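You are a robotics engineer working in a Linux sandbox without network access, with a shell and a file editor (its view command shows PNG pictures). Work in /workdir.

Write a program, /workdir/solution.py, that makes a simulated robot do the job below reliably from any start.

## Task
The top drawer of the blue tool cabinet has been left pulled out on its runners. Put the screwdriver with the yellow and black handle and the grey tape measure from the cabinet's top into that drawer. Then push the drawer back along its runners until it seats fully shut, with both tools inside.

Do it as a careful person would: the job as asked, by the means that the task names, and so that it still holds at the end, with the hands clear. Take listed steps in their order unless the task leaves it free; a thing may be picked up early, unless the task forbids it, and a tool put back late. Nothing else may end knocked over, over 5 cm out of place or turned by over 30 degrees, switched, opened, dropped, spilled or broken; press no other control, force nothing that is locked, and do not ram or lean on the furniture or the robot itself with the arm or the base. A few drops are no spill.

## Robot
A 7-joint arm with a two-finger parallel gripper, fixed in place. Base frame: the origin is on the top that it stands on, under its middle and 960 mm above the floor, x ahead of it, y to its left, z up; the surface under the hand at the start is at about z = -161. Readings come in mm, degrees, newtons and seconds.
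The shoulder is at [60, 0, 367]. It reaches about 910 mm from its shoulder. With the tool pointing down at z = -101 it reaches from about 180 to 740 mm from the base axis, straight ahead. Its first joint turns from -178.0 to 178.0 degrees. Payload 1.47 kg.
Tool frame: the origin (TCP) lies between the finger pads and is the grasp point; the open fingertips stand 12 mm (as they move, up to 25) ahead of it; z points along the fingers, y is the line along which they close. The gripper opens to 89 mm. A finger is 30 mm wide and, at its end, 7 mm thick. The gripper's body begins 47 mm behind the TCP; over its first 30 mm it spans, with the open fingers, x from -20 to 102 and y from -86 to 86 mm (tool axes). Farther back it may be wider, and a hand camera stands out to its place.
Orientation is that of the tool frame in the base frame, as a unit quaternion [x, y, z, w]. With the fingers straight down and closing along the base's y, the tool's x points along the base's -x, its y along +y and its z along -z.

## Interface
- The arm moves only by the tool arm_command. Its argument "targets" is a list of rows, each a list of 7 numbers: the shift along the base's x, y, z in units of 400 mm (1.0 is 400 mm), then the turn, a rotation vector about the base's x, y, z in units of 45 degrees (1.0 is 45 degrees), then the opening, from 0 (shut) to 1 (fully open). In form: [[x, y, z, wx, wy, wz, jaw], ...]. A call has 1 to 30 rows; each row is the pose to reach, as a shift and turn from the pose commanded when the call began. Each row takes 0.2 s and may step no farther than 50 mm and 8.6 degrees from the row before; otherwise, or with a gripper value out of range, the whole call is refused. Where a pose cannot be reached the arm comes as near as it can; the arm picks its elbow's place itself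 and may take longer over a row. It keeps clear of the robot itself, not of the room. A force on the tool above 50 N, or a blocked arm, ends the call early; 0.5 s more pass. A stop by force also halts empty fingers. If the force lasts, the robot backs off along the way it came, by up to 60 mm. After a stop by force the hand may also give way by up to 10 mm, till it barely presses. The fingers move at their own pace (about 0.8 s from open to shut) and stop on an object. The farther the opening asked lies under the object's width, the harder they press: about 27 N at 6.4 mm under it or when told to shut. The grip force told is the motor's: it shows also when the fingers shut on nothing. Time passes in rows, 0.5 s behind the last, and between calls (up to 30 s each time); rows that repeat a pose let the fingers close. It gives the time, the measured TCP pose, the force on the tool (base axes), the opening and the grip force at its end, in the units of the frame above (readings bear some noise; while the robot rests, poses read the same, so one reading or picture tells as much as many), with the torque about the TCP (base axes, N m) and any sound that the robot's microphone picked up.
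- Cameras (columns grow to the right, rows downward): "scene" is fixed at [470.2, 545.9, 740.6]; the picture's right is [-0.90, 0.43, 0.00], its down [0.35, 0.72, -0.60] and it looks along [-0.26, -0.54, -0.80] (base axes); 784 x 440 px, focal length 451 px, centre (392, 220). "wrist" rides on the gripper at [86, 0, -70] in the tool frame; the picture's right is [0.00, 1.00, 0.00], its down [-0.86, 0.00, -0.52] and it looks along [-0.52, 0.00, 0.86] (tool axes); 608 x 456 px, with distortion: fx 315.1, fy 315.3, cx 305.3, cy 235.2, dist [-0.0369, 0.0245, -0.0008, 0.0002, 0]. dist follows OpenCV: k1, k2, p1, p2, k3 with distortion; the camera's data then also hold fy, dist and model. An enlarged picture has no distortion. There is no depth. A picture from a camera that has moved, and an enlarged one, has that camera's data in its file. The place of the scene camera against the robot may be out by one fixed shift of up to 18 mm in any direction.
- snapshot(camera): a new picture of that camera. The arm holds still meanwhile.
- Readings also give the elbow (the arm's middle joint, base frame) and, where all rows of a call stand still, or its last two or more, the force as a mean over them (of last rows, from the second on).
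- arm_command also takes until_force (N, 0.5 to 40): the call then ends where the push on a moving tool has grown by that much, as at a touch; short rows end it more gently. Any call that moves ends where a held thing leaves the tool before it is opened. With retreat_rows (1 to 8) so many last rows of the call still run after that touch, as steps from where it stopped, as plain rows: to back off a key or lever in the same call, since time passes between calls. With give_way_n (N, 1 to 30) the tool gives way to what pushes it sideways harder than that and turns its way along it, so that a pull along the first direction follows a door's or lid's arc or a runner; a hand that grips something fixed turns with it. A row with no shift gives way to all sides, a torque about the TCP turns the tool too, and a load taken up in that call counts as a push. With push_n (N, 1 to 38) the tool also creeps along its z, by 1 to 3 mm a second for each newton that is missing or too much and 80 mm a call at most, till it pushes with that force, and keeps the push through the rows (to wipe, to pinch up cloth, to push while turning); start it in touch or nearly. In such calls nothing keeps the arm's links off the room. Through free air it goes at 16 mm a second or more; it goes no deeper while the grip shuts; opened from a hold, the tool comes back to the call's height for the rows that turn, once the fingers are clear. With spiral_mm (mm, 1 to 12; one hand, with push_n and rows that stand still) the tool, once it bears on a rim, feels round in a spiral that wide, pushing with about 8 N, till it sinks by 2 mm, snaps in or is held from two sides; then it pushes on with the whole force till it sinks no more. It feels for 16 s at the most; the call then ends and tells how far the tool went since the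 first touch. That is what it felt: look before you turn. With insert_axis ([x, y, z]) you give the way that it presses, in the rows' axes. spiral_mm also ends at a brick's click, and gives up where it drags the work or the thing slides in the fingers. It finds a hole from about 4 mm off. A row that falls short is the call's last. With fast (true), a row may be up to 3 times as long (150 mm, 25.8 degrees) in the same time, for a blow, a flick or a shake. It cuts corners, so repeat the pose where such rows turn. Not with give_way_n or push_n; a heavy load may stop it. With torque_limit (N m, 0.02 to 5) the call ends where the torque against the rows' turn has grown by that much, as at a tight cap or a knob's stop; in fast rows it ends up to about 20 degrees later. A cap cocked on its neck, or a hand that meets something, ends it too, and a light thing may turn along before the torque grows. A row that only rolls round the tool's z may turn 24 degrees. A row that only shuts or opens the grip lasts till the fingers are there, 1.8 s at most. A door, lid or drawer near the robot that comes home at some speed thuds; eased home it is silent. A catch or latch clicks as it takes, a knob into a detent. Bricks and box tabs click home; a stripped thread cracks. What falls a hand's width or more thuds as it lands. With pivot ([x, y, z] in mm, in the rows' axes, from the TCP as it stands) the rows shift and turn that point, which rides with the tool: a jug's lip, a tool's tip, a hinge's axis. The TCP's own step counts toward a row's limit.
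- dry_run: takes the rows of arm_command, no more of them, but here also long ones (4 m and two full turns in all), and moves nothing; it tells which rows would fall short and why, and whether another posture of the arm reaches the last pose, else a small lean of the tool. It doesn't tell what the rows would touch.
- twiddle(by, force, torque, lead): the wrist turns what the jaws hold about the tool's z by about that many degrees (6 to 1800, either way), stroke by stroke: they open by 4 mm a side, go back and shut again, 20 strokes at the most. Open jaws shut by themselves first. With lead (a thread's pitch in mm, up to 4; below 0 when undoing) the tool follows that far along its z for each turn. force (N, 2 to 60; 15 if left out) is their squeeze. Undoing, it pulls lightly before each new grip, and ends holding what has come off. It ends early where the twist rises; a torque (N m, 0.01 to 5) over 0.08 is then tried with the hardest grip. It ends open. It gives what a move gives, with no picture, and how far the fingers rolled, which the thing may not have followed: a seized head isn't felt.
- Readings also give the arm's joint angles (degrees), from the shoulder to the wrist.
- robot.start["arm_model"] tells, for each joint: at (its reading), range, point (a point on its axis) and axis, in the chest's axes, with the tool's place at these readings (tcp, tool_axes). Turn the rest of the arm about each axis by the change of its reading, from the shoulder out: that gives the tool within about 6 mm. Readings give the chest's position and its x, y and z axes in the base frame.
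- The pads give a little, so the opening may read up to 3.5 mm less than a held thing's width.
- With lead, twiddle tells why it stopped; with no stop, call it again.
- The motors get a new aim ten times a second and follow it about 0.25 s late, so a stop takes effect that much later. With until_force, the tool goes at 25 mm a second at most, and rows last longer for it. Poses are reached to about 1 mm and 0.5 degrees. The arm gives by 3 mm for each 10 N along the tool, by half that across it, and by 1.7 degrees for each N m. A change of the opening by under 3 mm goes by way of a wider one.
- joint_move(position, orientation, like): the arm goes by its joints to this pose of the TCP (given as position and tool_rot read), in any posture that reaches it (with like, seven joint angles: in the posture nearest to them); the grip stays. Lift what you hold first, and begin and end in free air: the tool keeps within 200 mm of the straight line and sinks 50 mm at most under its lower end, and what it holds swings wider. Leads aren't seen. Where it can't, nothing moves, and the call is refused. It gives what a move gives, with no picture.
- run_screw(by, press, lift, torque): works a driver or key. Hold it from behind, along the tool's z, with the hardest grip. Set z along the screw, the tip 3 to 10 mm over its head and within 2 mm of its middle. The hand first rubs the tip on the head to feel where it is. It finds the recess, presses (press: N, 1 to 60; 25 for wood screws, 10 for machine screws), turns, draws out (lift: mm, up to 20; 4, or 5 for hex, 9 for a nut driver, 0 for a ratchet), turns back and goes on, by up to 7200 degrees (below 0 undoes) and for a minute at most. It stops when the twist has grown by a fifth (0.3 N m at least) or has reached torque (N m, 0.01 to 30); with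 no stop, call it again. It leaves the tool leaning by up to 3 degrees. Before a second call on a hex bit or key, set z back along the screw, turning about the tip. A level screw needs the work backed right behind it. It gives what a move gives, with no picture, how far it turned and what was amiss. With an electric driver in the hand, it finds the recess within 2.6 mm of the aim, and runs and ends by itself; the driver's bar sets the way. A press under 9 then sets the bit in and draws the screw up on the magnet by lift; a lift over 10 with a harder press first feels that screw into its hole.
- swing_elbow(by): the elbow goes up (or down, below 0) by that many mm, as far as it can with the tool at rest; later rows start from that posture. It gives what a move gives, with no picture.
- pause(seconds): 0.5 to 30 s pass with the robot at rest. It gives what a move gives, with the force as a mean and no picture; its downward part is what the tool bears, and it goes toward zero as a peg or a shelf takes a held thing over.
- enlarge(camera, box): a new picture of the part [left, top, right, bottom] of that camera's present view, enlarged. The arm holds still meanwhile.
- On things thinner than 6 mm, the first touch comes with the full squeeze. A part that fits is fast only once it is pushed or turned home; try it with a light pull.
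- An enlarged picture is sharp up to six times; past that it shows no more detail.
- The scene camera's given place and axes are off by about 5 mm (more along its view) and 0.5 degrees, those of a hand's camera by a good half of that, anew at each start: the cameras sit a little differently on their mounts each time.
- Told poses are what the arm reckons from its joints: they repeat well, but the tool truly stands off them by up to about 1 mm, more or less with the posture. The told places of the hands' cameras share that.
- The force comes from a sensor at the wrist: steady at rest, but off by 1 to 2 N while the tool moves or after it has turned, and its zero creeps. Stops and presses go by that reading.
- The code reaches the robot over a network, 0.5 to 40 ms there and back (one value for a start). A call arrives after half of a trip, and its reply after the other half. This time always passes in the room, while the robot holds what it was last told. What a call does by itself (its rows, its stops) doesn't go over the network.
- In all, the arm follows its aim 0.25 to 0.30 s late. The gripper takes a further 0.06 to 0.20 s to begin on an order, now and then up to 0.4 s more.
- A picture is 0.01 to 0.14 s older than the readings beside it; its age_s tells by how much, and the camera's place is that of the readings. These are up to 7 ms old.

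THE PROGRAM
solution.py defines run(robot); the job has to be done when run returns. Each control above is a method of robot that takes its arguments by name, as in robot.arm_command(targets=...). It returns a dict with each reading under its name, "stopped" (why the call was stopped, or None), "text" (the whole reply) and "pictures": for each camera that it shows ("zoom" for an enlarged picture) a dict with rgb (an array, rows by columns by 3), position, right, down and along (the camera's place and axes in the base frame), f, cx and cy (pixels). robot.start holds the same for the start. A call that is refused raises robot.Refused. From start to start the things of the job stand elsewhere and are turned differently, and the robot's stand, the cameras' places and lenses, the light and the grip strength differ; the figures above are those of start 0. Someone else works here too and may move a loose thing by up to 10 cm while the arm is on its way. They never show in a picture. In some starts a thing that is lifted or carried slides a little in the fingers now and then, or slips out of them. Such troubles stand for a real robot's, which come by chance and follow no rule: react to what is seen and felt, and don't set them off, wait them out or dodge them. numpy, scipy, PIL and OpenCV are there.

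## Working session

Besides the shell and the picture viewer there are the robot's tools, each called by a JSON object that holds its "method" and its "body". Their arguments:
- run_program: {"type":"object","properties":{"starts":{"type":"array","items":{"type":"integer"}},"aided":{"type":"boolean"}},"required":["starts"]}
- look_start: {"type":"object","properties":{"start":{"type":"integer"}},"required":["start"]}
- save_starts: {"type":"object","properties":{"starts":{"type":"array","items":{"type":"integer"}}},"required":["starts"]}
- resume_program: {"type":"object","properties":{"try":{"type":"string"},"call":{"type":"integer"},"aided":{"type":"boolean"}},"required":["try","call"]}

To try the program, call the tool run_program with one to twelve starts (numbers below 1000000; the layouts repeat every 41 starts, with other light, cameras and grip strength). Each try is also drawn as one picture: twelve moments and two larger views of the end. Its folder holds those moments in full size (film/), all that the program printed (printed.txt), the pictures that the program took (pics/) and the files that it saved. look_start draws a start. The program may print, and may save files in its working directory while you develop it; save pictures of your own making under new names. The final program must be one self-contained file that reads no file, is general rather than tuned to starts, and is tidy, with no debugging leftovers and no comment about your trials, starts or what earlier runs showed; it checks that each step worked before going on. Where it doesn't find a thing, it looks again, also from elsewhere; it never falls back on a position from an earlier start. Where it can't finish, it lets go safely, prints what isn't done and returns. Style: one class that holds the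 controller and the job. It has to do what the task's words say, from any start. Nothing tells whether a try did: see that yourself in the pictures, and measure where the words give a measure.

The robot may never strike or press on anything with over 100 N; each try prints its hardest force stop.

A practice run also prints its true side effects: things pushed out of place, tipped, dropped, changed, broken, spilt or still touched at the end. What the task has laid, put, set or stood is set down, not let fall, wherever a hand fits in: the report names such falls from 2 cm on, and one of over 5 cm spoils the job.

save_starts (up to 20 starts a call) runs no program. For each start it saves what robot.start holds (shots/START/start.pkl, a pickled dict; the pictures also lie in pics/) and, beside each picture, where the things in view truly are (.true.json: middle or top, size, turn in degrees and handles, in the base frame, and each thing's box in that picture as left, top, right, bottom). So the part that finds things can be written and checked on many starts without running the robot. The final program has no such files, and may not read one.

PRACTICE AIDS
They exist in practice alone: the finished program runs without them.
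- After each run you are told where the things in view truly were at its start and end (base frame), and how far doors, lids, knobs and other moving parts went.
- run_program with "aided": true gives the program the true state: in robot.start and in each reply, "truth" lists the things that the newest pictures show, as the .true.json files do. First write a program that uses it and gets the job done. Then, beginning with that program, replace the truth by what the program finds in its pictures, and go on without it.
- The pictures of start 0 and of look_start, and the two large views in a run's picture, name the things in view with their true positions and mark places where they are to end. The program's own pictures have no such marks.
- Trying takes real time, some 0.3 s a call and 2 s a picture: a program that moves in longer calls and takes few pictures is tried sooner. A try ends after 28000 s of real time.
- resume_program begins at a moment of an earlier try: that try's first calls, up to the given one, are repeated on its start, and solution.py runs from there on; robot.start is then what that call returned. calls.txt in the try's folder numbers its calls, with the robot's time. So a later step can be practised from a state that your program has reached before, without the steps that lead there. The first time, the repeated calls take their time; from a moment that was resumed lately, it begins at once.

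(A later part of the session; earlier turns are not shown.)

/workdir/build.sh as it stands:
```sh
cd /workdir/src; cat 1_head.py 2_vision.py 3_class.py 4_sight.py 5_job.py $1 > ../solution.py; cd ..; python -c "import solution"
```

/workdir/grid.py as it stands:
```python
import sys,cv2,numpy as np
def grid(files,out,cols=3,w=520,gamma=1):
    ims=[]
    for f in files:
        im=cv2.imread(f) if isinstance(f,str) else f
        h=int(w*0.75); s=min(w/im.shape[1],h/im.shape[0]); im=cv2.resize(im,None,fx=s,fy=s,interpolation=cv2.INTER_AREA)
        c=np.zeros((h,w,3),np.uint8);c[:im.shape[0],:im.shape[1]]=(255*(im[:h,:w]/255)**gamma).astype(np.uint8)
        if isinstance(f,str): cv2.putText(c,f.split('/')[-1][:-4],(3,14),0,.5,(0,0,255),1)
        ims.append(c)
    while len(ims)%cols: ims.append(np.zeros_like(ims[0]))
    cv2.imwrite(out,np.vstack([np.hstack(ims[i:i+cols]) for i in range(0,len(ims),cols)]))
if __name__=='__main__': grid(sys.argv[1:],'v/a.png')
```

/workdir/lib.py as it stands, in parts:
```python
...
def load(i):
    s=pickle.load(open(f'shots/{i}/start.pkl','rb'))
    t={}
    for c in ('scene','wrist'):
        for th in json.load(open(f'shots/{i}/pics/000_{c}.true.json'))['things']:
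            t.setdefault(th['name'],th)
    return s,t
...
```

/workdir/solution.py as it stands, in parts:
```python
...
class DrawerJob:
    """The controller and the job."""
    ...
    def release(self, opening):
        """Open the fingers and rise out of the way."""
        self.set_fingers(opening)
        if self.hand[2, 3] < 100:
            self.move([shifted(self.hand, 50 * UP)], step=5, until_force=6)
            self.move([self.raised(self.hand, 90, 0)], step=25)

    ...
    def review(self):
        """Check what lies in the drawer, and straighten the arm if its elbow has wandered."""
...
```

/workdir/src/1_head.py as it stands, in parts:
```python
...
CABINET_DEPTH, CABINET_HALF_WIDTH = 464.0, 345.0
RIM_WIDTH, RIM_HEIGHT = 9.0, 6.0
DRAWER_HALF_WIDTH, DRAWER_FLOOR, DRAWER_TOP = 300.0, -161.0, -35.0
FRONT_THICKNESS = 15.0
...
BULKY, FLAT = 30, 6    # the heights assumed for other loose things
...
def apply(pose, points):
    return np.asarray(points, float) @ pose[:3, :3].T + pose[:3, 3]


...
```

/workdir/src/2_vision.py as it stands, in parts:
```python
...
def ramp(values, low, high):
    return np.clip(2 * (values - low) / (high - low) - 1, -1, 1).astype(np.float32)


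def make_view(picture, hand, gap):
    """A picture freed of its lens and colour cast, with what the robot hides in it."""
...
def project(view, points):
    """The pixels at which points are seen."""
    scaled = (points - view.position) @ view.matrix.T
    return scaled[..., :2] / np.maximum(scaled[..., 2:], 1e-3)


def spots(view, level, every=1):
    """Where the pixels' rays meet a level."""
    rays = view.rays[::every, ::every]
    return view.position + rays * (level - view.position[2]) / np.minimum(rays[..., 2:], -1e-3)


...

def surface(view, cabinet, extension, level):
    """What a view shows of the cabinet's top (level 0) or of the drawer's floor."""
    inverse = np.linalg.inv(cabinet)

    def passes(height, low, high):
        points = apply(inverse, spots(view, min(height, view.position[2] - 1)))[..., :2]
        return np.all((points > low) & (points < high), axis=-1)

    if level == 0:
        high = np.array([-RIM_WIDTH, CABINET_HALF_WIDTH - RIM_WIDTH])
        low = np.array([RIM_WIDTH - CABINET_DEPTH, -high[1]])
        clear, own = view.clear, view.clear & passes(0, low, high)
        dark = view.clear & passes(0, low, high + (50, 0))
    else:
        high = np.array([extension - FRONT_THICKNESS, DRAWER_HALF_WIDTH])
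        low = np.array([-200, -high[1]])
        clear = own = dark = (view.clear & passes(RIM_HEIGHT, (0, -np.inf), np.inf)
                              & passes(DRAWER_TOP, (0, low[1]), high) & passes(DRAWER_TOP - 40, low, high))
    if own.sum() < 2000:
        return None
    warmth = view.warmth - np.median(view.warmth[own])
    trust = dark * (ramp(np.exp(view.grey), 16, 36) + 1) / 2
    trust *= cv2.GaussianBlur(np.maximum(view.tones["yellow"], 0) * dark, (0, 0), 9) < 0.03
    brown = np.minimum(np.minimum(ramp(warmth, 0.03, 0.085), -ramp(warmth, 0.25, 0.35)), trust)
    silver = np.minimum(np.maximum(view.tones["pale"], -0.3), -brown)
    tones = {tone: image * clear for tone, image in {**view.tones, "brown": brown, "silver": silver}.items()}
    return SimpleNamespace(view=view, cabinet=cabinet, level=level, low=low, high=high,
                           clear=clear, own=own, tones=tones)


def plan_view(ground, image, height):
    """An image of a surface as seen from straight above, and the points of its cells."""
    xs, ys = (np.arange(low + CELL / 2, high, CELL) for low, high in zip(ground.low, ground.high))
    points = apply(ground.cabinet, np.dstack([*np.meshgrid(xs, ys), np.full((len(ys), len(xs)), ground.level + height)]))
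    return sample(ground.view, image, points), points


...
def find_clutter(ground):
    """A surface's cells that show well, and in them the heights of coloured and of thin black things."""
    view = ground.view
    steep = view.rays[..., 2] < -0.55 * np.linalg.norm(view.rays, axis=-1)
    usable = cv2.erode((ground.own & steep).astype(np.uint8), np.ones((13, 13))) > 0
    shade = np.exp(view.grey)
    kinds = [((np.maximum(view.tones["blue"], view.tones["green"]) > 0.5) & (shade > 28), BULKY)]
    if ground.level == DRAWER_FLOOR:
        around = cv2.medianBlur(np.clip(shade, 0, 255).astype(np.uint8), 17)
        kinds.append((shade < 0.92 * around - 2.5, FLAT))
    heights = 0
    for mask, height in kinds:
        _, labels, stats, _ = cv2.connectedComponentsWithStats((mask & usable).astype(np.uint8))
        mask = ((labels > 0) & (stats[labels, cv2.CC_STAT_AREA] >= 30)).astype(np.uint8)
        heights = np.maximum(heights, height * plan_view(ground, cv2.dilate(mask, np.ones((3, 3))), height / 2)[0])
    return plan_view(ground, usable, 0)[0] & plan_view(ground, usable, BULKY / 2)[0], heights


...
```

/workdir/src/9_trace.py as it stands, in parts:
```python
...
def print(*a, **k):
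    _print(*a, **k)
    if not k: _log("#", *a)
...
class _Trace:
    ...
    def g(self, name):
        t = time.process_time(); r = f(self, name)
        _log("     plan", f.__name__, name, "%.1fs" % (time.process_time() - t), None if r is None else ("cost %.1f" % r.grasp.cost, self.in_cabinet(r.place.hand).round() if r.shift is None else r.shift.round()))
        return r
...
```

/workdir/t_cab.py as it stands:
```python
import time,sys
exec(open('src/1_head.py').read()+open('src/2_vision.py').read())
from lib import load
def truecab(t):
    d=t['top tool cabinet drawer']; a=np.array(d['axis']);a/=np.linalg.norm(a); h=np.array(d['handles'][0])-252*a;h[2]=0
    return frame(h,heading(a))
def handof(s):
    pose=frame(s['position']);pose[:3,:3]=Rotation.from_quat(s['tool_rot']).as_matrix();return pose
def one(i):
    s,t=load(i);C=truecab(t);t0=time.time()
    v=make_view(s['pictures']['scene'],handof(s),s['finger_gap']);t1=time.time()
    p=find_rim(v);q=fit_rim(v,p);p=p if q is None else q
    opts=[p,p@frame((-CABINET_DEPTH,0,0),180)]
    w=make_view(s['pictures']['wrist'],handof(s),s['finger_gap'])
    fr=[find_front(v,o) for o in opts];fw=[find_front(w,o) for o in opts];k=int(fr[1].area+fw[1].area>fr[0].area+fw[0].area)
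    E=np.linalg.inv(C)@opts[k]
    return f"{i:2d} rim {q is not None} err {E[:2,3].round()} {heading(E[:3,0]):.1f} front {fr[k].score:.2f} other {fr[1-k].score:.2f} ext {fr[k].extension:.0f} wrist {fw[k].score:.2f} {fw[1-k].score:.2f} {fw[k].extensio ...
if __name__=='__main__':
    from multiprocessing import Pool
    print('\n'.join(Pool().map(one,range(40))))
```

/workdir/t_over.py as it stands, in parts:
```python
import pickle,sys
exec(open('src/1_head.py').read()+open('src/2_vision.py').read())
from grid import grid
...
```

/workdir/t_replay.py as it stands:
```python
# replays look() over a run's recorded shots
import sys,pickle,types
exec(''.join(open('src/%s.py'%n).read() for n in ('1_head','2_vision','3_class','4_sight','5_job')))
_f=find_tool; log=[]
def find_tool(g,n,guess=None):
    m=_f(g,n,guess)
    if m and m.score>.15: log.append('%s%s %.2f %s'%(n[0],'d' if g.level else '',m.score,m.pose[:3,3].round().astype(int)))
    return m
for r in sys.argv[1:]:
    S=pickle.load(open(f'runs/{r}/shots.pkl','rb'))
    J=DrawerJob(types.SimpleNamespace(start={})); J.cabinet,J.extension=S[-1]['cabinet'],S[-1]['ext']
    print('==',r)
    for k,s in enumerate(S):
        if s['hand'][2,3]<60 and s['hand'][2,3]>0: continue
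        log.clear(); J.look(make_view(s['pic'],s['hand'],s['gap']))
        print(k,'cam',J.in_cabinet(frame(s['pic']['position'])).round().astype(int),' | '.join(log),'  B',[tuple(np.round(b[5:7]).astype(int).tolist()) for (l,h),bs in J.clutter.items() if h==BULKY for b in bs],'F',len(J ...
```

```bash
cd /workdir; python - <<'E'
def sub(f,a,b):
    s=open(f).read(); assert s.count(a)==1,(f,a,s.count(a)); open(f,'w').write(s.replace(a,b))
V='src/2_vision.py'
s=open(V).read()
a=s.index('def surface('); b=s.index('    if own.sum() < 2000')
s=s[:a]+'''def surface(view, cabinet, extension, level):
    """What a view shows of the cabinet's top (level 0) or of the drawer's floor."""
    inverse = np.linalg.inv(cabinet)

    def passes(height, low, high):
        points = apply(inverse, spots(view, min(height, view.position[2] - 1)))[..., :2]
        return view.clear & np.all((points > low) & (points < high), axis=-1)

    if level == 0:
        high = np.array([-RIM_WIDTH, CABINET_HALF_WIDTH - RIM_WIDTH])
        low = np.array([RIM_WIDTH - CABINET_DEPTH, -high[1]])
        own, inner = (passes(0, low + margin, high - margin) for margin in (0, 18))
        clear, dark = view.clear, passes(0, low, high + (50, 0))
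    else:
        high = np.array([extension - FRONT_THICKNESS, DRAWER_HALF_WIDTH])
        low = np.array([-200, -high[1]])
        own, inner = (passes(RIM_HEIGHT, (margin, -np.inf), np.inf) & passes(DRAWER_TOP, (margin, low[1]), high - margin)
                      & passes(DRAWER_TOP - 40, low, high) for margin in (0, 10))
        clear = dark = own
'''+s[b:]
open(V,'w').write(s)
sub(V,'''                           clear=clear, own=own, tones=tones)''','''                           own=own, inner=inner, tones=tones)''')
sub(V,'''    steep = view.rays[..., 2] < -0.55 * np.linalg.norm(view.rays, axis=-1)
    usable = cv2.erode((ground.own & steep).astype(np.uint8), np.ones((13, 13))) > 0
''','''    steepness = -view.rays[..., 2] / np.linalg.norm(view.rays, axis=-1)
    usable = cv2.erode((ground.inner & (steepness > 0.55)).astype(np.uint8), np.ones((9, 9))) > 0
''')
sub(V,'''    return plan_view(ground, usable, 0)[0] & plan_view(ground, usable, BULKY / 2)[0], heights''',
'''    shown = cv2.erode((usable & (steepness > 0.8)).astype(np.uint8), np.ones((21, 21))) > 0
    return plan_view(ground, shown, 0)[0] & plan_view(ground, shown, BULKY)[0], heights''')
E
sh build.sh 9_trace.py; export OMP_NUM_THREADS=1; python t_replay.py 010_start49 010_start50 010_start52 010_start53| cut -c1-190 | awk 'NR%2==1 || /==/'
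```

```text
== 010_start49
1 cam [-215  307  294] s 0.80 [133 229  16] | t 0.49 [ 30 387  33]   B [(20, 52)] F 7
4 cam [-157  172  152] s 0.58 [ 57 226  16] | t 0.16 [ 88 227  33]   B [(20, 52)] F 7
7 cam [-276  161  168] s 0.69 [  5 215  16] | t 0.21 [ 43 422  16]   B [(30, 12), (20, 52)] F 7
10 cam [-322  206  150] s 0.65 [-29 246  16] | t 0.32 [ 59 406  16]   B [(0, 0), (30, 13), (20, 52)] F 7
13 cam [102 -16 172] sd 0.37 [ 351   46 -146]   B [(0, 0), (30, 13), (20, 52)] F 11
15 cam [211   2 371] sd 0.76 [ 356   52 -146] | t 0.29 [ 36 396  33]   B [(0, 0), (30, 13), (21, 52)] F 14
18 cam [ 73 201 153] sd 0.21 [ 318  134 -146] | td 0.80 [ 346  325 -128]   B [(30, 13), (22, 51)] F 15
== 010_start50
1 cam [-142 -312  331] s 0.80 [296   0  16] | t 0.58 [ 355 -242   33]   B [(40, 42), (5, 53), (6, 51)] F 6
3 cam [-85  -5 188] s 0.63 [236  54  15]   B [(40, 42), (5, 53), (6, 51)] F 6
5 cam [ 53 197 171] s 0.43 [238  51  16]   B [(40, 42), (21, 57)] F 3
7 cam [ 55 196 169] s 0.44 [238  51  15]   B [(40, 42), (21, 57)] F 4
9 cam [ 53 198 169] s 0.42 [238  50  15]   B [(40, 42), (21, 57)] F 3
11 cam [ 55 194 170] s 0.41 [238  51  15]   B [(40, 42), (21, 57)] F 3
13 cam [ 52 198 169] s 0.40 [238  53  15]   B [(40, 42), (22, 57)] F 5
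15 cam [ 51 200 169] s 0.41 [238  50  15]   B [(40, 42), (21, 57)] F 3
17 cam [-271 -332  178] t 0.74 [ 354 -240   33]   B [(42, 42), (21, 53)] F 10
20 cam [211  -1 371] s 0.84 [241  51  15] | td 0.63 [ 506   51 -128]   B [(42, 42), (21, 52)] F 6
23 cam [137 235 129] sd 0.35 [ 316  229 -146]   B [(42, 42), (20, 55)] F 11
25 cam [210  -1 371] sd 0.93 [ 319  227 -146] | td 0.61 [ 506   51 -128]   B [(42, 42), (21, 51)] F 12
== 010_start52
0 cam [213  11 371] s 0.72 [234  30  15]   B [(21, 51)] F 4
2 cam [ -74 -198  150] s 0.60 [257   1  16]   B [(32, 39), (21, 51)] F 4
4 cam [ -86 -259  167] s 0.65 [294 -41  16] | t 0.29 [ 259 -186   33]   B [(32, 39), (21, 51)] F 4
7 cam [ -98 -306  168] s 0.65 [318 -86  16] | t 0.35 [ 259 -188   33]   B [(33, 44), (21, 51)] F 4
10 cam [-113 -259  169] s 0.70 [274 -61  16] | t 0.38 [ 258 -190   33]   B [(36, 40), (21, 51)] F 4
13 cam [ -99 -308  150] s 0.62 [293 -72  16] | t 0.24 [ 257 -188   33]   B [(36, 40), (21, 51)] F 4
16 cam [ -94 -327  168] s 0.67 [336 -98  16] | t 0.34 [ 249 -178   33]   B [(36, 40), (21, 51)] F 4
19 cam [ -48 -340  169] s 0.66 [378 -74  16] | t 0.23 [ 254 -188   33]   B [(36, 40), (21, 51)] F 4
22 cam [210   0 370] sd 0.70 [ 447  120 -146]   B [(36, 40), (21, 51)] F 9
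25 cam [-168 -255  178] t 0.42 [ 261 -185   33]   B [(32, 46), (21, 51)] F 9
28 cam [-168 -255  178] t 0.47 [ 261 -186   33]   B [(32, 46), (21, 51)] F 9
31 cam [-166 -254  178] t 0.50 [ 263 -186   33]   B [(32, 46), (21, 51)] F 9
34 cam [-166 -255  178] t 0.42 [ 262 -187   33]   B [(32, 46), (21, 51)] F 9
37 cam [131 200 154] sd 0.27 [ 446  120 -146] | td 0.71 [ 276  291 -128]   B [(32, 46), (21, 53)] F 9
== 010_start53
1 cam [-223  251  168] s 0.76 [361  44  16] | t 0.22 [216  31  33]   B [(21, 51)] F 6
3 cam [-289  276  169] s 0.75 [366  64  16] | t 0.21 [218  29  33]   B [(21, 51)] F 6
6 cam [-287  275  168] s 0.74 [368  62  16] | t 0.23 [215  28  33]   B [(21, 51)] F 6
9 cam [211   1 371] sd 0.85 [  73 -260 -146] | t 0.85 [222  36  33]   B [(23, 54)] F 7
11 cam [-205  228  294] t 0.57 [216  29  33]   B [(22, 3), (23, 54)] F 7
14 cam [ 90 241 261] s 0.34 [ 91 241  15] | sd 0.57 [  66 -262 -146] | t 0.39 [ 331 -121   16]   B [(39, 15), (11, 33), (2, 0), (2, 0)] F 8
16 cam [129 165 261] sd 0.41 [  69 -260 -146] | t 0.51 [ 334 -116   16]   B [(39, 15), (23, 53)] F 7
18 cam [211   1 372] sd 0.87 [  73 -261 -146] | t 0.19 [ 340 -116   16]   B [(39, 15), (2, 0), (22, 51)] F 7
20 cam [ 97  90 191] sd 0.67 [  69 -266 -146]   B [(39, 15), (20, 50)] F 9
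22 cam [-86 229 166]    B [(39, 15), (20, 53)] F 8
24 cam [-25 229 167]    B [(39, 15), (20, 52)] F 11
```

```bash
cd /workdir; export OMP_NUM_THREADS=1; python t_over.py 010_start53:14:d 010_start53:17 010_start53:18 010_start49:7 010_start52:28 010_start50:9
```

```text
010_start53:14:d screwdriver 0.57 [  66. -262. -146.]
010_start53:17 tape measure 0.27 [ 326. -122.   16.]
010_start53:18 tape measure 0.19 [ 340. -116.   16.]
010_start49:7 screwdriver 0.69 [  5. 215.  16.]
010_start49:7 tape measure 0.21 [ 43. 422.  16.]
010_start52:28 tape measure 0.47 [ 261. -186.   33.]
010_start50:9 screwdriver 0.42 [238.  50.  15.]
```

View /workdir/v/a.png

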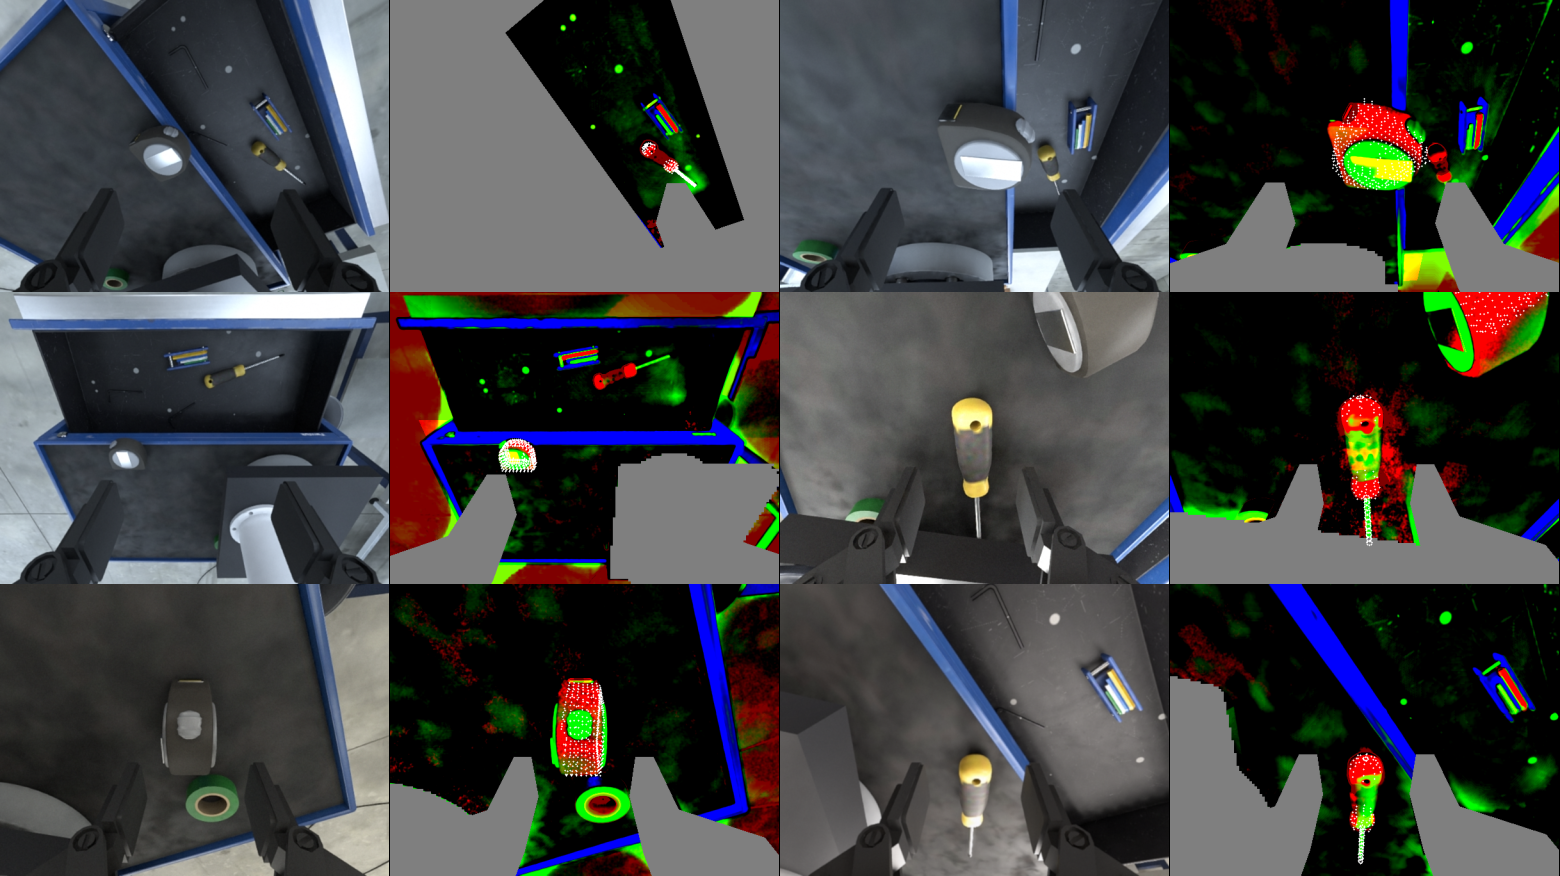

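```bash
cd /workdir; export OMP_NUM_THREADS=1; cat > /tmp/t.py <<'E'
import sys,pickle
exec(''.join(open('src/%s.py'%n).read() for n in ('1_head','2_vision')))
S=pickle.load(open('runs/010_start53/shots.pkl','rb'));s=S[14];C,ext=S[-1]['cabinet'],S[-1]['ext']
v=make_view(s['pic'],s['hand'],s['gap']);g=surface(v,C,ext,DRAWER_FLOOR)
shown,h=find_clutter(g)
for r in range(60,95): print(''.join(('#' if h[r,c]==30 else '+' if h[r,c] else '.' if shown[r,c] else ' ') for c in range(60,101)))
E
python /tmp/t.py
```

```text
Traceback (most recent call last):
  File "/tmp/t.py", line 6, in <module>
    for r in range(60,95): print(''.join(('#' if h[r,c]==30 else '+' if h[r,c] else '.' if shown[r,c] else ' ') for c in range(60,101)))
                                 ~~~~~~~^^^^^^^^^^^^^^^^^^^^^^^^^^^^^^^^^^^^^^^^^^^^^^^^^^^^^^^^^^^^^^^^^^^^^^^^^^^^^^^^^^^^^^^^^^^^^^^
  File "/tmp/t.py", line 6, in <genexpr>
    for r in range(60,95): print(''.join(('#' if h[r,c]==30 else '+' if h[r,c] else '.' if shown[r,c] else ' ') for c in range(60,101)))
                                                 ~^^^^^
IndexError: index 100 is out of bounds for axis 1 with size 100
```

```bash
cd /workdir; export OMP_NUM_THREADS=1; sed -i 's/range(60,101)/range(66,100)/; s/range(60,95)/range(62,95)/' /tmp/t.py; python /tmp/t.py
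```

```text
  +      ++                       
 +++     ++                       
++++     ++                       
 +++    ++                        
 +++   +++                        
 ++++++++                         
.++++++++.......+++ ++            
..+++++++.......+++.#+.           
..++++++........+#..#......       
...++++.........+#.##........     
................+#.##...........  
................+#.##.............
...............###.##.............
...............###.##.............
...............##..#+.............
..............###.##..............
..............###.##..............
..............###.##..............
..............##+.##..............
..............##++##..............
..............##+##...............
..............#####...............
...............+###...............
..............+++##++.............
..............++++++++............
.................+++++............
..................................
............++...+.++.............
............+++.+++++.............
............+++.++++++............
............+++...++++............
............++.....+++............
...................++.............
```

```bash
cd /workdir; export OMP_NUM_THREADS=1; cat >> /tmp/t.py <<'E'
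m=((np.maximum(v.tones["blue"], v.tones["green"]) > 0.5) & (np.exp(v.grey) > 28))
u=project(v,apply(C,(139,13,-146))).astype(int);print(u)
c=lambda im:cv2.resize(im[u[1]-50:u[1]+50,u[0]-50:u[0]+50],None,fx=4,fy=4,interpolation=0)
cv2.imwrite('v/a.png',np.hstack([c(s['pic']['rgb'][...,::-1]),c(np.dstack([m*255,g.inner*80,(v.tones['blue']+1)*127]).astype(np.uint8))]))
E
python /tmp/t.py | tail -1
```

```text
[425 186]
```

View /workdir/v/a.png

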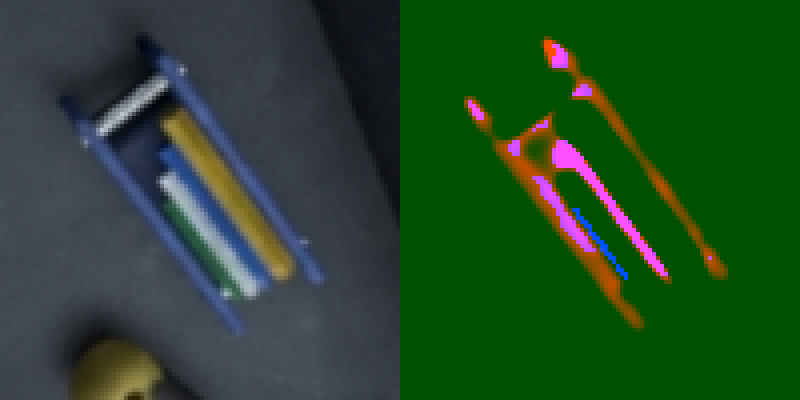

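```bash
cd /workdir; python - <<'E'
def sub(f,a,b):
    s=open(f).read(); assert s.count(a)==1,(f,a,s.count(a)); open(f,'w').write(s.replace(a,b))
V='src/2_vision.py'
sub(V,'''    kinds = [((np.maximum(view.tones["blue"], view.tones["green"]) > 0.5) & (shade > 28), BULKY)]''',
'''    kinds = [(((view.tones["blue"] > -0.5) | (view.tones["green"] > 0.5)) & (shade > 35), BULKY)]''')
sub(V,'''    brown = np.minimum(np.minimum(ramp(warmth, 0.03, 0.085), -ramp(warmth, 0.25, 0.35)), trust)''',
'''    brown = np.min([ramp(warmth, 0.025, 0.075), -ramp(warmth, 0.25, 0.35), -ramp(np.exp(view.grey), 180, 220), trust],
                   axis=0)''')
sub(V,'''    warmth = view.warmth - np.median(view.warmth[own])''','''    warmth = cv2.GaussianBlur(view.warmth, (0, 0), 1.0) - np.median(view.warmth[own])''')
E
sh build.sh 9_trace.py; export OMP_NUM_THREADS=1; python t_replay.py 010_start44 010_start45 010_start46 010_start47 010_start48 010_start53 010_start55| cut -c1-170 | awk 'NR%2==1 || /==/'
```

```text
== 010_start44
1 cam [-185 -129  170] s 0.62 [256 -30  16]   B [(22, 53)] F 6
4 cam [211   1 370] s 0.18 [ 393 -328   16] | sd 0.41 [ 489  124 -146] | t 0.55 [ 385 -121   33]   B [(22, 55)] F 7
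7 cam [131 202 154] sd 0.44 [ 489  124 -146] | td 0.79 [ 375  260 -128]   B [(21, 57)] F 9
== 010_start45
1 cam [260 198 401] s 0.21 [  47 -252   16]   B [(23, 55)] F 7
3 cam [225 -19 371] s 0.65 [  43 -244   16]   B [(34, 47), (23, 55)] F 7
5 cam [-270  -83  150] s 0.34 [  38 -298   16]   B [(36, 46), (23, 55)] F 7
7 cam [-245 -158  168] s 0.45 [  42 -333   16] | t 0.39 [  84 -433   33]   B [(31, 45), (1, 4), (23, 55)] F 7
10 cam [211   1 371] sd 0.77 [ 362 -358 -146]   B [(31, 45), (1, 4), (22, 55)] F 7
12 cam [-146 -314  178] t 0.96 [  80 -430   33]   B [(35, 53), (22, 55)] F 7
15 cam [211  -1 371] sd 0.75 [ 361 -357 -146] | td 0.65 [ 346  -61 -128]   B [(35, 53), (22, 55)] F 9
== 010_start46
0 cam [214   6 371] s 0.79 [269 169  16] | t 0.22 [251 -46  33]   B [(22, 55)] F 7
2 cam [ -74 -254  150] s 0.55 [275 169  16]   B [(32, 22), (22, 55)] F 7
5 cam [210   0 371] s 0.34 [ 347 -195   16] | sd 0.98 [ -62  324 -146] | t 0.29 [251 -45  33]   B [(32, 22), (22, 55)] F 8
8 cam [ 138 -251  261] sd 0.88 [ -60  327 -146] | td 0.71 [ 299  331 -145]   B [(32, 22), (24, 60)] F 8
== 010_start47
1 cam [ 111 -107  292] s 0.92 [ 180 -275   16] | t 0.52 [ 216 -107   33]   B [(23, 57)] F 5
3 cam [  34 -143  295] s 0.44 [ 178 -275   16] | t 0.68 [ 216 -106   33]   B [(25, 57)] F 5
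6 cam [ 191 -236  260] sd 0.74 [ 355 -298 -146] | t 0.47 [ 215 -104   33]   B [(25, 61)] F 9
8 cam [  -6 -119  156] t 0.77 [ 217 -104   33]   B [(22, 54)] F 9
11 cam [   4 -112  157] t 0.72 [ 214 -106   33]   B [(22, 54)] F 9
14 cam [   3 -113  155] t 0.74 [ 214 -106   33]   B [(22, 54)] F 9
17 cam [213   1 370] sd 0.79 [ 356 -298 -146] | td 0.74 [ 358   77 -128]   B [(18, 4), (23, 55)] F 9
== 010_start48
0 cam [224 -17 371] s 0.97 [216 -62  16] | t 0.34 [  52 -317   33]   B [(22, 53)] F 4
2 cam [-95  63 195] s 0.87 [212 -65  16]   B [(34, 34), (22, 53)] F 4
5 cam [210  -1 371] s 0.16 [ -46 -299   15] | sd 0.80 [ 408 -307 -146] | t 0.41 [  52 -319   33]   B [(34, 34), (22, 54)] F 8
8 cam [  57 -142  153] sd 0.72 [ 405 -312 -146] | td 0.88 [ 360 -275 -128]   B [(34, 32), (25, 60)] F 5
== 010_start53
1 cam [-223  251  168] s 0.76 [361  44  16] | t 0.23 [216  31  33]   B [(22, 55)] F 4
3 cam [-289  276  169] s 0.75 [366  64  16] | t 0.26 [215  27  33]   B [(22, 55)] F 4
6 cam [-287  275  168] s 0.74 [368  62  16] | t 0.25 [215  28  33]   B [(22, 55)] F 4
9 cam [211   1 371] sd 0.85 [  73 -260 -146] | t 0.87 [220  34  33]   B [(25, 55)] F 7
11 cam [-205  228  294] t 0.63 [218  29  33]   B [(22, 3), (25, 55)] F 7
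14 cam [ 90 241 261] s 0.34 [ 91 241  15] | sd 0.57 [  66 -262 -146] | t 0.54 [ 331 -121   16]   B [(37, 15), (23, 59)] F 9
16 cam [129 165 261] sd 0.41 [  69 -260 -146] | t 0.55 [ 334 -116   16]   B [(37, 15), (23, 58)] F 6
18 cam [211   1 372] sd 0.87 [  73 -261 -146] | t 0.37 [ 339 -118   16]   B [(37, 15), (24, 55)] F 6
20 cam [ 97  90 191] sd 0.67 [  69 -266 -146]   B [(37, 15), (20, 55)] F 9
22 cam [-86 229 166] t 0.48 [ 331 -131   16]   B [(37, 15), (22, 56)] F 8
24 cam [-25 229 167] t 0.57 [ 330 -125   16]   B [(37, 15), (21, 55)] F 11
== 010_start55
1 cam [-143  312  330] s 0.93 [317 -60  16] | t 0.25 [221 137  33]   B [(32, 32), (22, 55)] F 5
3 cam [-235  184  150] s 0.67 [316 -59  16]   B [(34, 35), (22, 55)] F 5
6 cam [212   0 371] sd 0.88 [  29 -356 -146] | t 0.38 [215 139  33]   B [(34, 35), (22, 55)] F 7
9 cam [111 258 260] sd 0.50 [  30 -356 -146] | td 0.69 [ 380 -289 -145]   B [(34, 38), (22, 57)] F 10
```

```bash
cd /workdir; cat t_tools.py | head -50
```

```text
import pickle,glob
exec(open('t_cab.py').read().split("def one")[0])
NAMES={SCREWDRIVER:'cross screwdriver',TAPE:'tape measure'}
def one(r):
    S=pickle.load(open(r+'/shots.pkl','rb'));i=int(r.split('start')[1])%41
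    T={t['name']:t for t in S[0]['truth']};C=truecab(T);out=[]
    v=make_view(S[0]['pic'],S[0]['hand'],S[0]['gap']);t0=time.time()
    p=fit_rim(v,C@frame((25,-40,0),2));E=np.linalg.inv(C)@p;C=p
    out.append(f"{r} err {E[:2,3].round(1)} {heading(E[:3,0]):.1f} t {time.time()-t0:.1f}")
    rec=[]
    for k,s in enumerate(S[:-1]):
        if any(np.linalg.norm(np.array(t['centre'])-s['hand'][:3,3])<(62 if t['name'][0]=='c' else 30) for t in s['truth'] if t['name'] in NAMES.values()): continue
        v=make_view(s['pic'],s['hand'],s['gap']);T={t['name']:t for t in s['truth']}
        for level in (0,DRAWER_FLOOR):
            g=surface(v,C,220,level)
            if g is None: continue
            for n in NAMES:
                t0=time.time();m=find_tool(g,n);t=T.get(NAMES[n])
                there=t is not None and abs(t['centre'][2]-level-LOOKS[n].rests[0][2,3])<4
                held=t is not None and not any(abs(t['centre'][2]-l-LOOKS[n].rests[0][2,3])<4 for l in (0,-161))
                if t is not None and np.linalg.norm(np.array(t['centre'])-s['hand'][:3,3])<(70 if n==SCREWDRIVER else 30) and s['gap']<75: held=True
                d=dict(run=r,k=k,n=n,level=level,there=there,held=held,score=m.score if m else -1,area=m.area if m else 0,dt=time.time()-t0,gap=s['gap'])
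                if there:
                    P=frame(t['centre'],t['yaw'])
                    ones={a:v.clear*1.0 if level==0 else g.own*1.0 for a in g.tones}
                    f,p=agreement(v,ones,{a:b for a,b in LOOKS[n].model.items() if not a.startswith('not')},[P]);d['vis']=float(f[0]/p[0])
                    d['dist']=float(np.linalg.norm(v.position-t['centre']))
                    if m:
                        E=np.linalg.inv(P)@m.pose;d['e']=E[:3,3].round(1);d['yaw']=round(heading(E[:3,0]),1);d['up']=m.pose[2,2]>.9
                rec.append(d)
    return out,rec
if __name__=='__main__':
    from multiprocessing import Pool
    R=Pool().map(one,sorted(glob.glob('runs/00[678]*')))
    for o,_ in R: print(*o)
    pickle.dump([d for _,r in R for d in r],open('rec.pkl','wb'))
```

{"method": "run_program", "body": {"starts": [46,47,53,54,55]}}

```text
start 46: the program ran to its end; ended at 116 s after 60 calls; force stops 0; side effects: none; picture: runs/012_start46/film.png
truly, at the start (base frame, mm): cross screwdriver middle [274.0, 167.0, 15.0], turned 4.0 degrees; top tool cabinet drawer middle [100.0, 349.0, -119.0], slid to 220.0 (shut 0.0, open 375.0); tape measure middle [254.0, -42.0, 33.0], turned -14.0 degrees
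truly, at the end (base frame, mm): top tool cabinet drawer middle [100.0, 129.0, -119.0], slid to -0.0 (shut 0.0, open 375.0)
truly, parts that move: top tool cabinet drawer slides from 0 (shut) to 375 (open) mm: 220 at the start, -0 to 220 on the way, -0 at the end
Both tools are in the drawer and it is shut.

start 47: the program ran to its end; ended at 130 s after 75 calls; force stops 0; side effects: none; picture: runs/012_start47/film.png
truly, at the start (base frame, mm): cross screwdriver middle [177.0, -273.0, 15.0], turned 80.0 degrees; top tool cabinet drawer middle [349.0, -100.0, -119.0], slid to 220.0 (shut 0.0, open 375.0); tape measure middle [217.0, -108.0, 33.0], turned 99.0 degrees; hex key set middle [389.0, -86.0, -147.0], turned 99.0 degrees
truly, at the end (base frame, mm): top tool cabinet drawer middle [129.0, -100.0, -119.0], slid to -0.0 (shut 0.0, open 375.0)
truly, parts that move: top tool cabinet drawer slides from 0 (shut) to 375 (open) mm: 220 at the start, -0 to 220 on the way, -0 at the end; second tool cabinet drawer slides from 0 (shut) to 375 (open) mm: 0 at the start, 0 to 0 on the way, 0 at the end; third tool cabinet drawer slides from 0 (shut) to 375 (open) mm: 0 at the start, 0 to 0 on the way, 0 at the end
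The tape measure slipped out of the fingers; looking for it.
Both tools are in the drawer and it is shut.

start 53: the program ran to its end; ended at 136 s after 59 calls; force stops 0; side effects: none; picture: runs/012_start53/film.png
truly, at the start (base frame, mm): cross screwdriver middle [347.0, -14.0, 15.0], turned -142.0 degrees; top tool cabinet drawer middle [200.0, -249.0, -119.0], slid to 220.0 (shut 0.0, open 375.0); tape measure middle [218.0, 31.0, 33.0], turned 96.0 degrees; hex key middle [385.0, -192.0, -159.0], turned -3.0 degrees
truly, at the end (base frame, mm): top tool cabinet drawer middle [200.0, -29.0, -119.0], slid to -0.0 (shut 0.0, open 375.0)
truly, parts that move: top tool cabinet drawer slides from 0 (shut) to 375 (open) mm: 220 at the start, -0 to 220 on the way, -0 at the end
Both tools are in the drawer and it is shut.

start 54: the program ran to its end; ended at 149 s after 92 calls; force stops 0; side effects: none; picture: runs/012_start54/film.png
truly, at the start (base frame, mm): cross screwdriver middle [449.0, -120.0, 15.0], turned 54.0 degrees; top tool cabinet drawer middle [459.0, 176.0, -119.0], slid to 220.0 (shut 0.0, open 375.0); tape measure middle [299.0, 3.0, 33.0], turned 170.0 degrees; hex key middle [287.0, 266.0, -159.0], turned 132.0 degrees
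truly, at the end (base frame, mm): top tool cabinet drawer middle [303.0, 21.0, -119.0], slid to -0.0 (shut 0.0, open 375.0)
truly, parts that move: top tool cabinet drawer slides from 0 (shut) to 375 (open) mm: 220 at the start, -0 to 220 on the way, -0 at the end
The tape measure slipped out of the fingers; looking for it.
The tape measure slipped out of the fingers; looking for it.
Both tools are in the drawer and it is shut.

start 55: the program ran to its end; ended at 186 s after 115 calls; force stops 0; side effects: none; picture: runs/012_start55/film.png
truly, at the start (base frame, mm): cross screwdriver middle [315.0, -58.0, 15.0], turned 28.0 degrees; top tool cabinet drawer middle [200.0, -349.0, -119.0], slid to 220.0 (shut 0.0, open 375.0); tape measure middle [223.0, 135.0, 33.0], turned -106.0 degrees; hex key set middle [214.0, -389.0, -147.0], turned 9.0 degrees
truly, at the end (base frame, mm): top tool cabinet drawer middle [200.0, -129.0, -119.0], slid to -0.0 (shut 0.0, open 375.0)
truly, parts that move: top tool cabinet drawer slides from 0 (shut) to 375 (open) mm: 220 at the start, -0 to 220 on the way, -0 at the end
The screwdriver slipped out of the fingers; looking for it.
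The screwdriver slipped out of the fingers; looking for it.
The tape measure slipped out of the fingers; looking for it.
Both tools are in the drawer and it is shut.
```

```bash
cd /workdir; cat > tr.sh <<'E'
# short trace: plans, prints, stops
grep -E "^#|plan|between|stopped|heard" runs/$1/trace.txt | sed -E 's/\[-?[0-9]+(, -?[0-9]+){6}\] //; s/stopped in row [0-9]+: //; s/ the command.*heard/ heard/; s/changed by as much.*heard/changed heard/' | cut -c1-150
E
for s in 47 54 55; do echo == $s; sh tr.sh 012_start$s; done
```

```text
== 47
     plan plan_transfer screwdriver 0.8s ('cost 1.4', array([ 102., -159., -134.]))
     plan plan_transfer screwdriver 0.8s ('cost 1.4', array([ 102., -159., -134.]))
       between screwdriver 0.48 [4. 3.]
   . arm 13 36.0 [353.4, -260.7, -133.4] F [-0.8, -0.4, 0.9] gap 33.2 the force on the tool changed by as much 
     plan plan_transfer tape measure 0.7s ('cost 1.3', array([ 103.,  136., -108.]))
     plan plan_transfer tape measure 0.7s ('cost 1.3', array([ 103.,  136., -108.]))
       between tape measure 0.61 [0.5 2. ]
   . arm 9 61.7 [232.6, -102.0, 100.2] F [0.0, -0.1, -0.1] gap 0.0 the held thing left the tool; the commande
# The tape measure slipped out of the fingers; looking for it.
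     plan plan_transfer tape measure 0.7s ('cost 1.7', array([ 103.,  136., -108.]))
     plan plan_transfer tape measure 0.7s ('cost 1.7', array([ 103.,  136., -108.]))
       between tape measure 0.61 [2. 5.]
   . arm 13 91.4 [354.5, 34.4, -104.2] F [0.3, 0.1, -2.9] gap 31.9 the force on the tool changed by as much a
   . arm 21 126.2 [300.1, -99.8, -48.5] F [0.6, -0.2, 0.1] gap 0.0 the force on the tool changed heard: click
# Both tools are in the drawer and it is shut.
== 54
     plan plan_transfer screwdriver 0.7s ('cost 1.4', array([ 102., -159., -134.]))
     plan plan_transfer screwdriver 0.7s ('cost 1.4', array([ 104., -199., -134.]))
       between screwdriver 0.54 [5.7 0.5]
   . arm 13 42.3 [605.7, 34.8, -132.7] F [-0.3, 0.1, -0.9] gap 32.4 the force on the tool changed by as much 
     plan plan_transfer tape measure 0.8s ('cost 0.8', array([  90.,  -84., -108.]))
     plan plan_transfer tape measure 0.8s ('cost 0.8', array([  91.,  197., -108.]))
       between tape measure 0.73 [2.7 3.5]
   . arm 13 66.7 [315.0, 23.0, 100.8] F [0.0, -0.1, -0.3] gap 0.0 the held thing left the tool; the commande
# The tape measure slipped out of the fingers; looking for it.
     plan plan_transfer tape measure 0.8s ('cost 0.8', array([  91.,  -83., -108.]))
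     plan plan_transfer tape measure 0.8s ('cost 0.8', array([ 103.,  136., -108.]))
       between tape measure 0.75 [1.1 0. ]
   . arm 11 82.5 [367.6, 133.3, 100.6] F [0.1, 0.3, 0.1] gap 0.0 the held thing left the tool; the commande
# The tape measure slipped out of the fingers; looking for it.
     plan plan_transfer tape measure 0.9s ('cost 0.6', array([ 103.,  140., -108.]))
     plan plan_transfer tape measure 1.0s ('cost 0.6', array([ 103.,  140., -108.]))
       between tape measure 0.87 [2.2 5. ]
   . arm 14 113.1 [366.1, 275.8, -108.2] F [0.1, 0.0, -2.7] gap 32.0 the force on the tool changed by as much 
   . arm 21 146.1 [427.0, 138.6, -49.0] F [0.4, 0.2, -0.2] gap 0.0 the force on the tool changed heard: click
# Both tools are in the drawer and it is shut.
== 55
     plan plan_transfer screwdriver 0.8s ('cost 1.5', array([ 109., -113., -131.]))
     plan plan_transfer screwdriver 0.8s ('cost 1.5', array([ 107., -114., -131.]))
       between screwdriver 0.52 [1.6 0.5]
   . arm 15 24.7 [280.9, -103.1, 78.5] F [-0.4, 0.1, 0.2] gap 0.0 the held thing left the tool; the commande
# The screwdriver slipped out of the fingers; looking for it.
     plan plan_transfer screwdriver 0.7s ('cost 1.5', array([ 107., -114., -131.]))
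     plan plan_transfer screwdriver 0.7s ('cost 1.5', array([ 108., -113., -131.]))
       between screwdriver 0.51 [1.4 0.5]
   . arm 15 45.6 [285.0, -95.2, 78.9] F [0.3, 0.5, 0.0] gap 0.0 the held thing left the tool; the commande
# The screwdriver slipped out of the fingers; looking for it.
     plan plan_transfer screwdriver 0.7s ('cost 1.5', array([ 107., -114., -131.]))
     plan plan_transfer screwdriver 0.7s ('cost 1.5', array([ 107., -114., -131.]))
       between screwdriver 0.49 [1.  1.5]
   . arm 13 80.3 [79.7, -357.9, -130.8] F [-0.5, 0.3, 0.4] gap 33.3 the force on the tool changed by as much 
     plan plan_transfer tape measure 0.8s ('cost 1.5', array([ 103.,  144., -108.]))
     plan plan_transfer tape measure 0.9s ('cost 1.1', array([ 103.,  144., -108.]))
       between tape measure 0.86 [5.7 8. ]
   . arm 22 114.5 [404.2, -109.7, 99.6] F [0.8, 0.2, 0.1] gap 0.0 the held thing left the tool; the command
# The tape measure slipped out of the fingers; looking for it.
     plan plan_transfer tape measure 0.9s ('cost 0.6', array([ 103.,  160., -108.]))
     plan plan_transfer tape measure 0.8s ('cost 0.6', array([ 103.,  160., -108.]))
       between tape measure 0.91 [1. 1.]
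   . arm 13 148.7 [354.8, -357.3, -106.9] F [-0.2, -0.1, -2.6] gap 32.0 the force on the tool changed by as much 
   . arm 20 182.8 [196.1, -300.0, -48.0] F [-0.2, -0.4, -0.3] gap 0.0 the force on the tool changed heard: click
# Both tools are in the drawer and it is shut.
```

View /workdir/runs/012_start55/film.png

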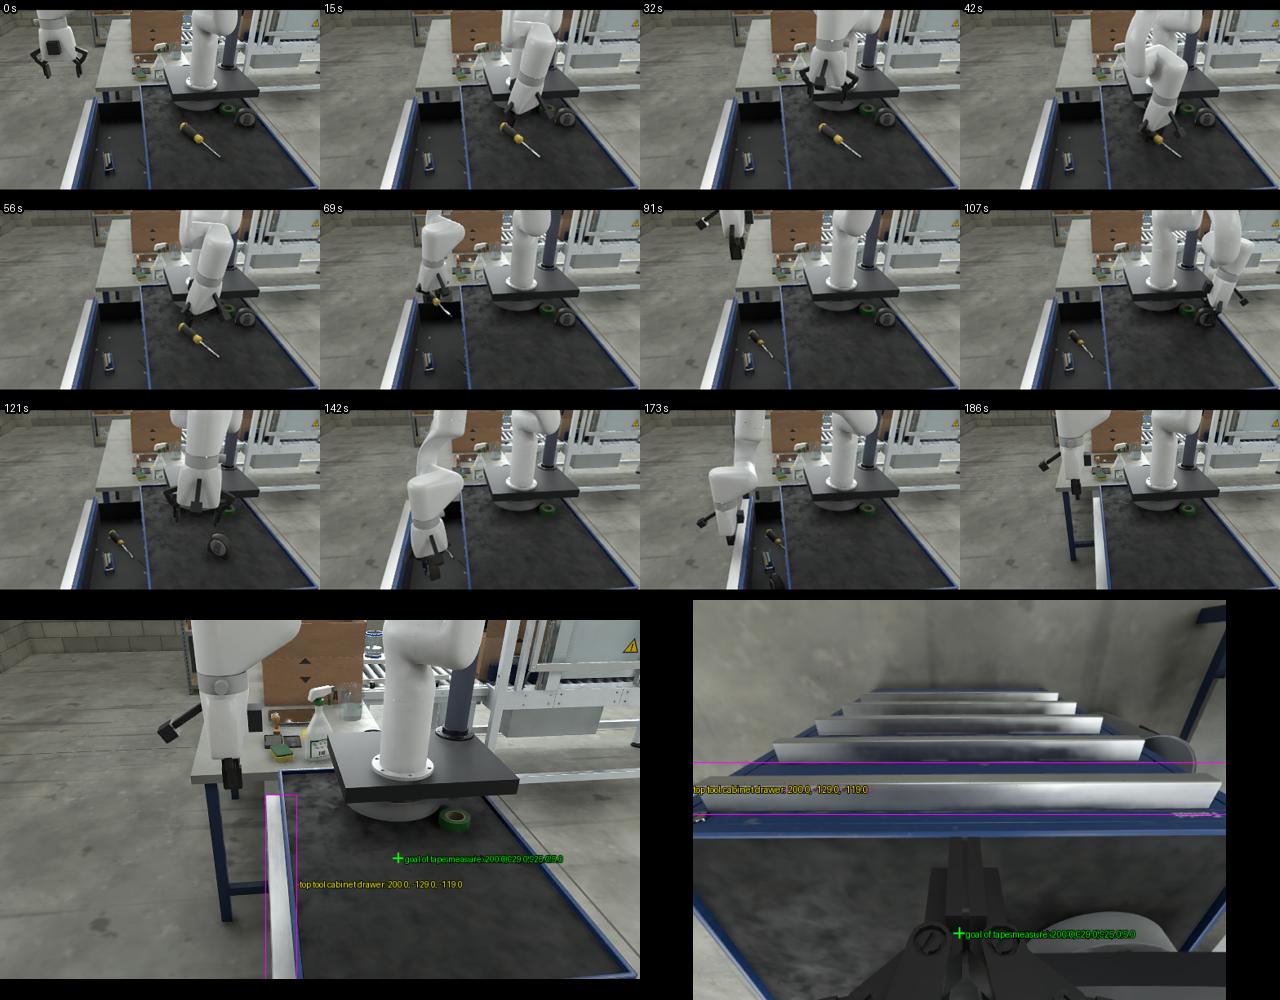

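```bash
cd /workdir; cat > mkresume.py <<'E'
# dev: builds a solution that resumes RUN right after its slip number K
import sys,pickle,os,re
run=sys.argv[1]; K=int(sys.argv[2]) if len(sys.argv)>2 else 0
S=pickle.load(open(f'runs/{run}/shots.pkl','rb'))
L=open(f'runs/{run}/trace.txt').read().split('\n')
i=[k for k,l in enumerate(L) if 'slipped' in l][K]
name='screwdriver' if 'screwdriver' in L[i] else 'tape measure'
t=[l for l in L[:i] if '. arm' in l][-1].split()[3]
call=[l.split()[0] for l in open(f'runs/{run}/calls.txt') if l.split()[1]==t and 'arm_command' in l][0]
os.system('sh build.sh 9_trace.py')
open('solution.py','a').write(f'''
def _locate(self):
    self.cabinet = np.array({S[-1]["cabinet"].tolist()}); self.extension = {S[-1]["ext"]}
    self.fallen.add({name!r}); self.opening = 0
    self.release(48); self.review(); return True
DrawerJob.locate = _locate
''')
print(run,name,'call',call)
E
python mkresume.py 010_start46; python mkresume.py 010_start47;  python mkresume.py 010_start45; python mkresume.py 010_start55
```

```text
010_start46 tape measure call 40
010_start47 screwdriver call 24
010_start45 screwdriver call 31
010_start55 tape measure call 43
```

{"method": "resume_program", "body": {"try": "010_start55", "call": 43}}

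```text
start 55: the program ran to its end; ended at 134 s after 35 calls; force stops 0; side effects: tape measure was dropped, not set down; tape measure was let fall 15 cm into its place; picture: runs/013_start55/film.png
truly, at the start (base frame, mm): cross screwdriver middle [315.0, -58.0, 15.0], turned 28.0 degrees; top tool cabinet drawer middle [200.0, -349.0, -119.0], slid to 220.0 (shut 0.0, open 375.0); tape measure middle [223.0, 135.0, 33.0], turned -106.0 degrees; hex key set middle [214.0, -389.0, -147.0], turned 9.0 degrees
truly, at the end (base frame, mm): top tool cabinet drawer middle [200.0, -129.0, -119.0], slid to -0.0 (shut 0.0, open 375.0)
truly, parts that move: top tool cabinet drawer slides from 0 (shut) to 375 (open) mm: 220 at the start, -0 to 220.3 on the way, -0 at the end
Not done: the tape measure fell into the drawer and could not be laid down again.
```

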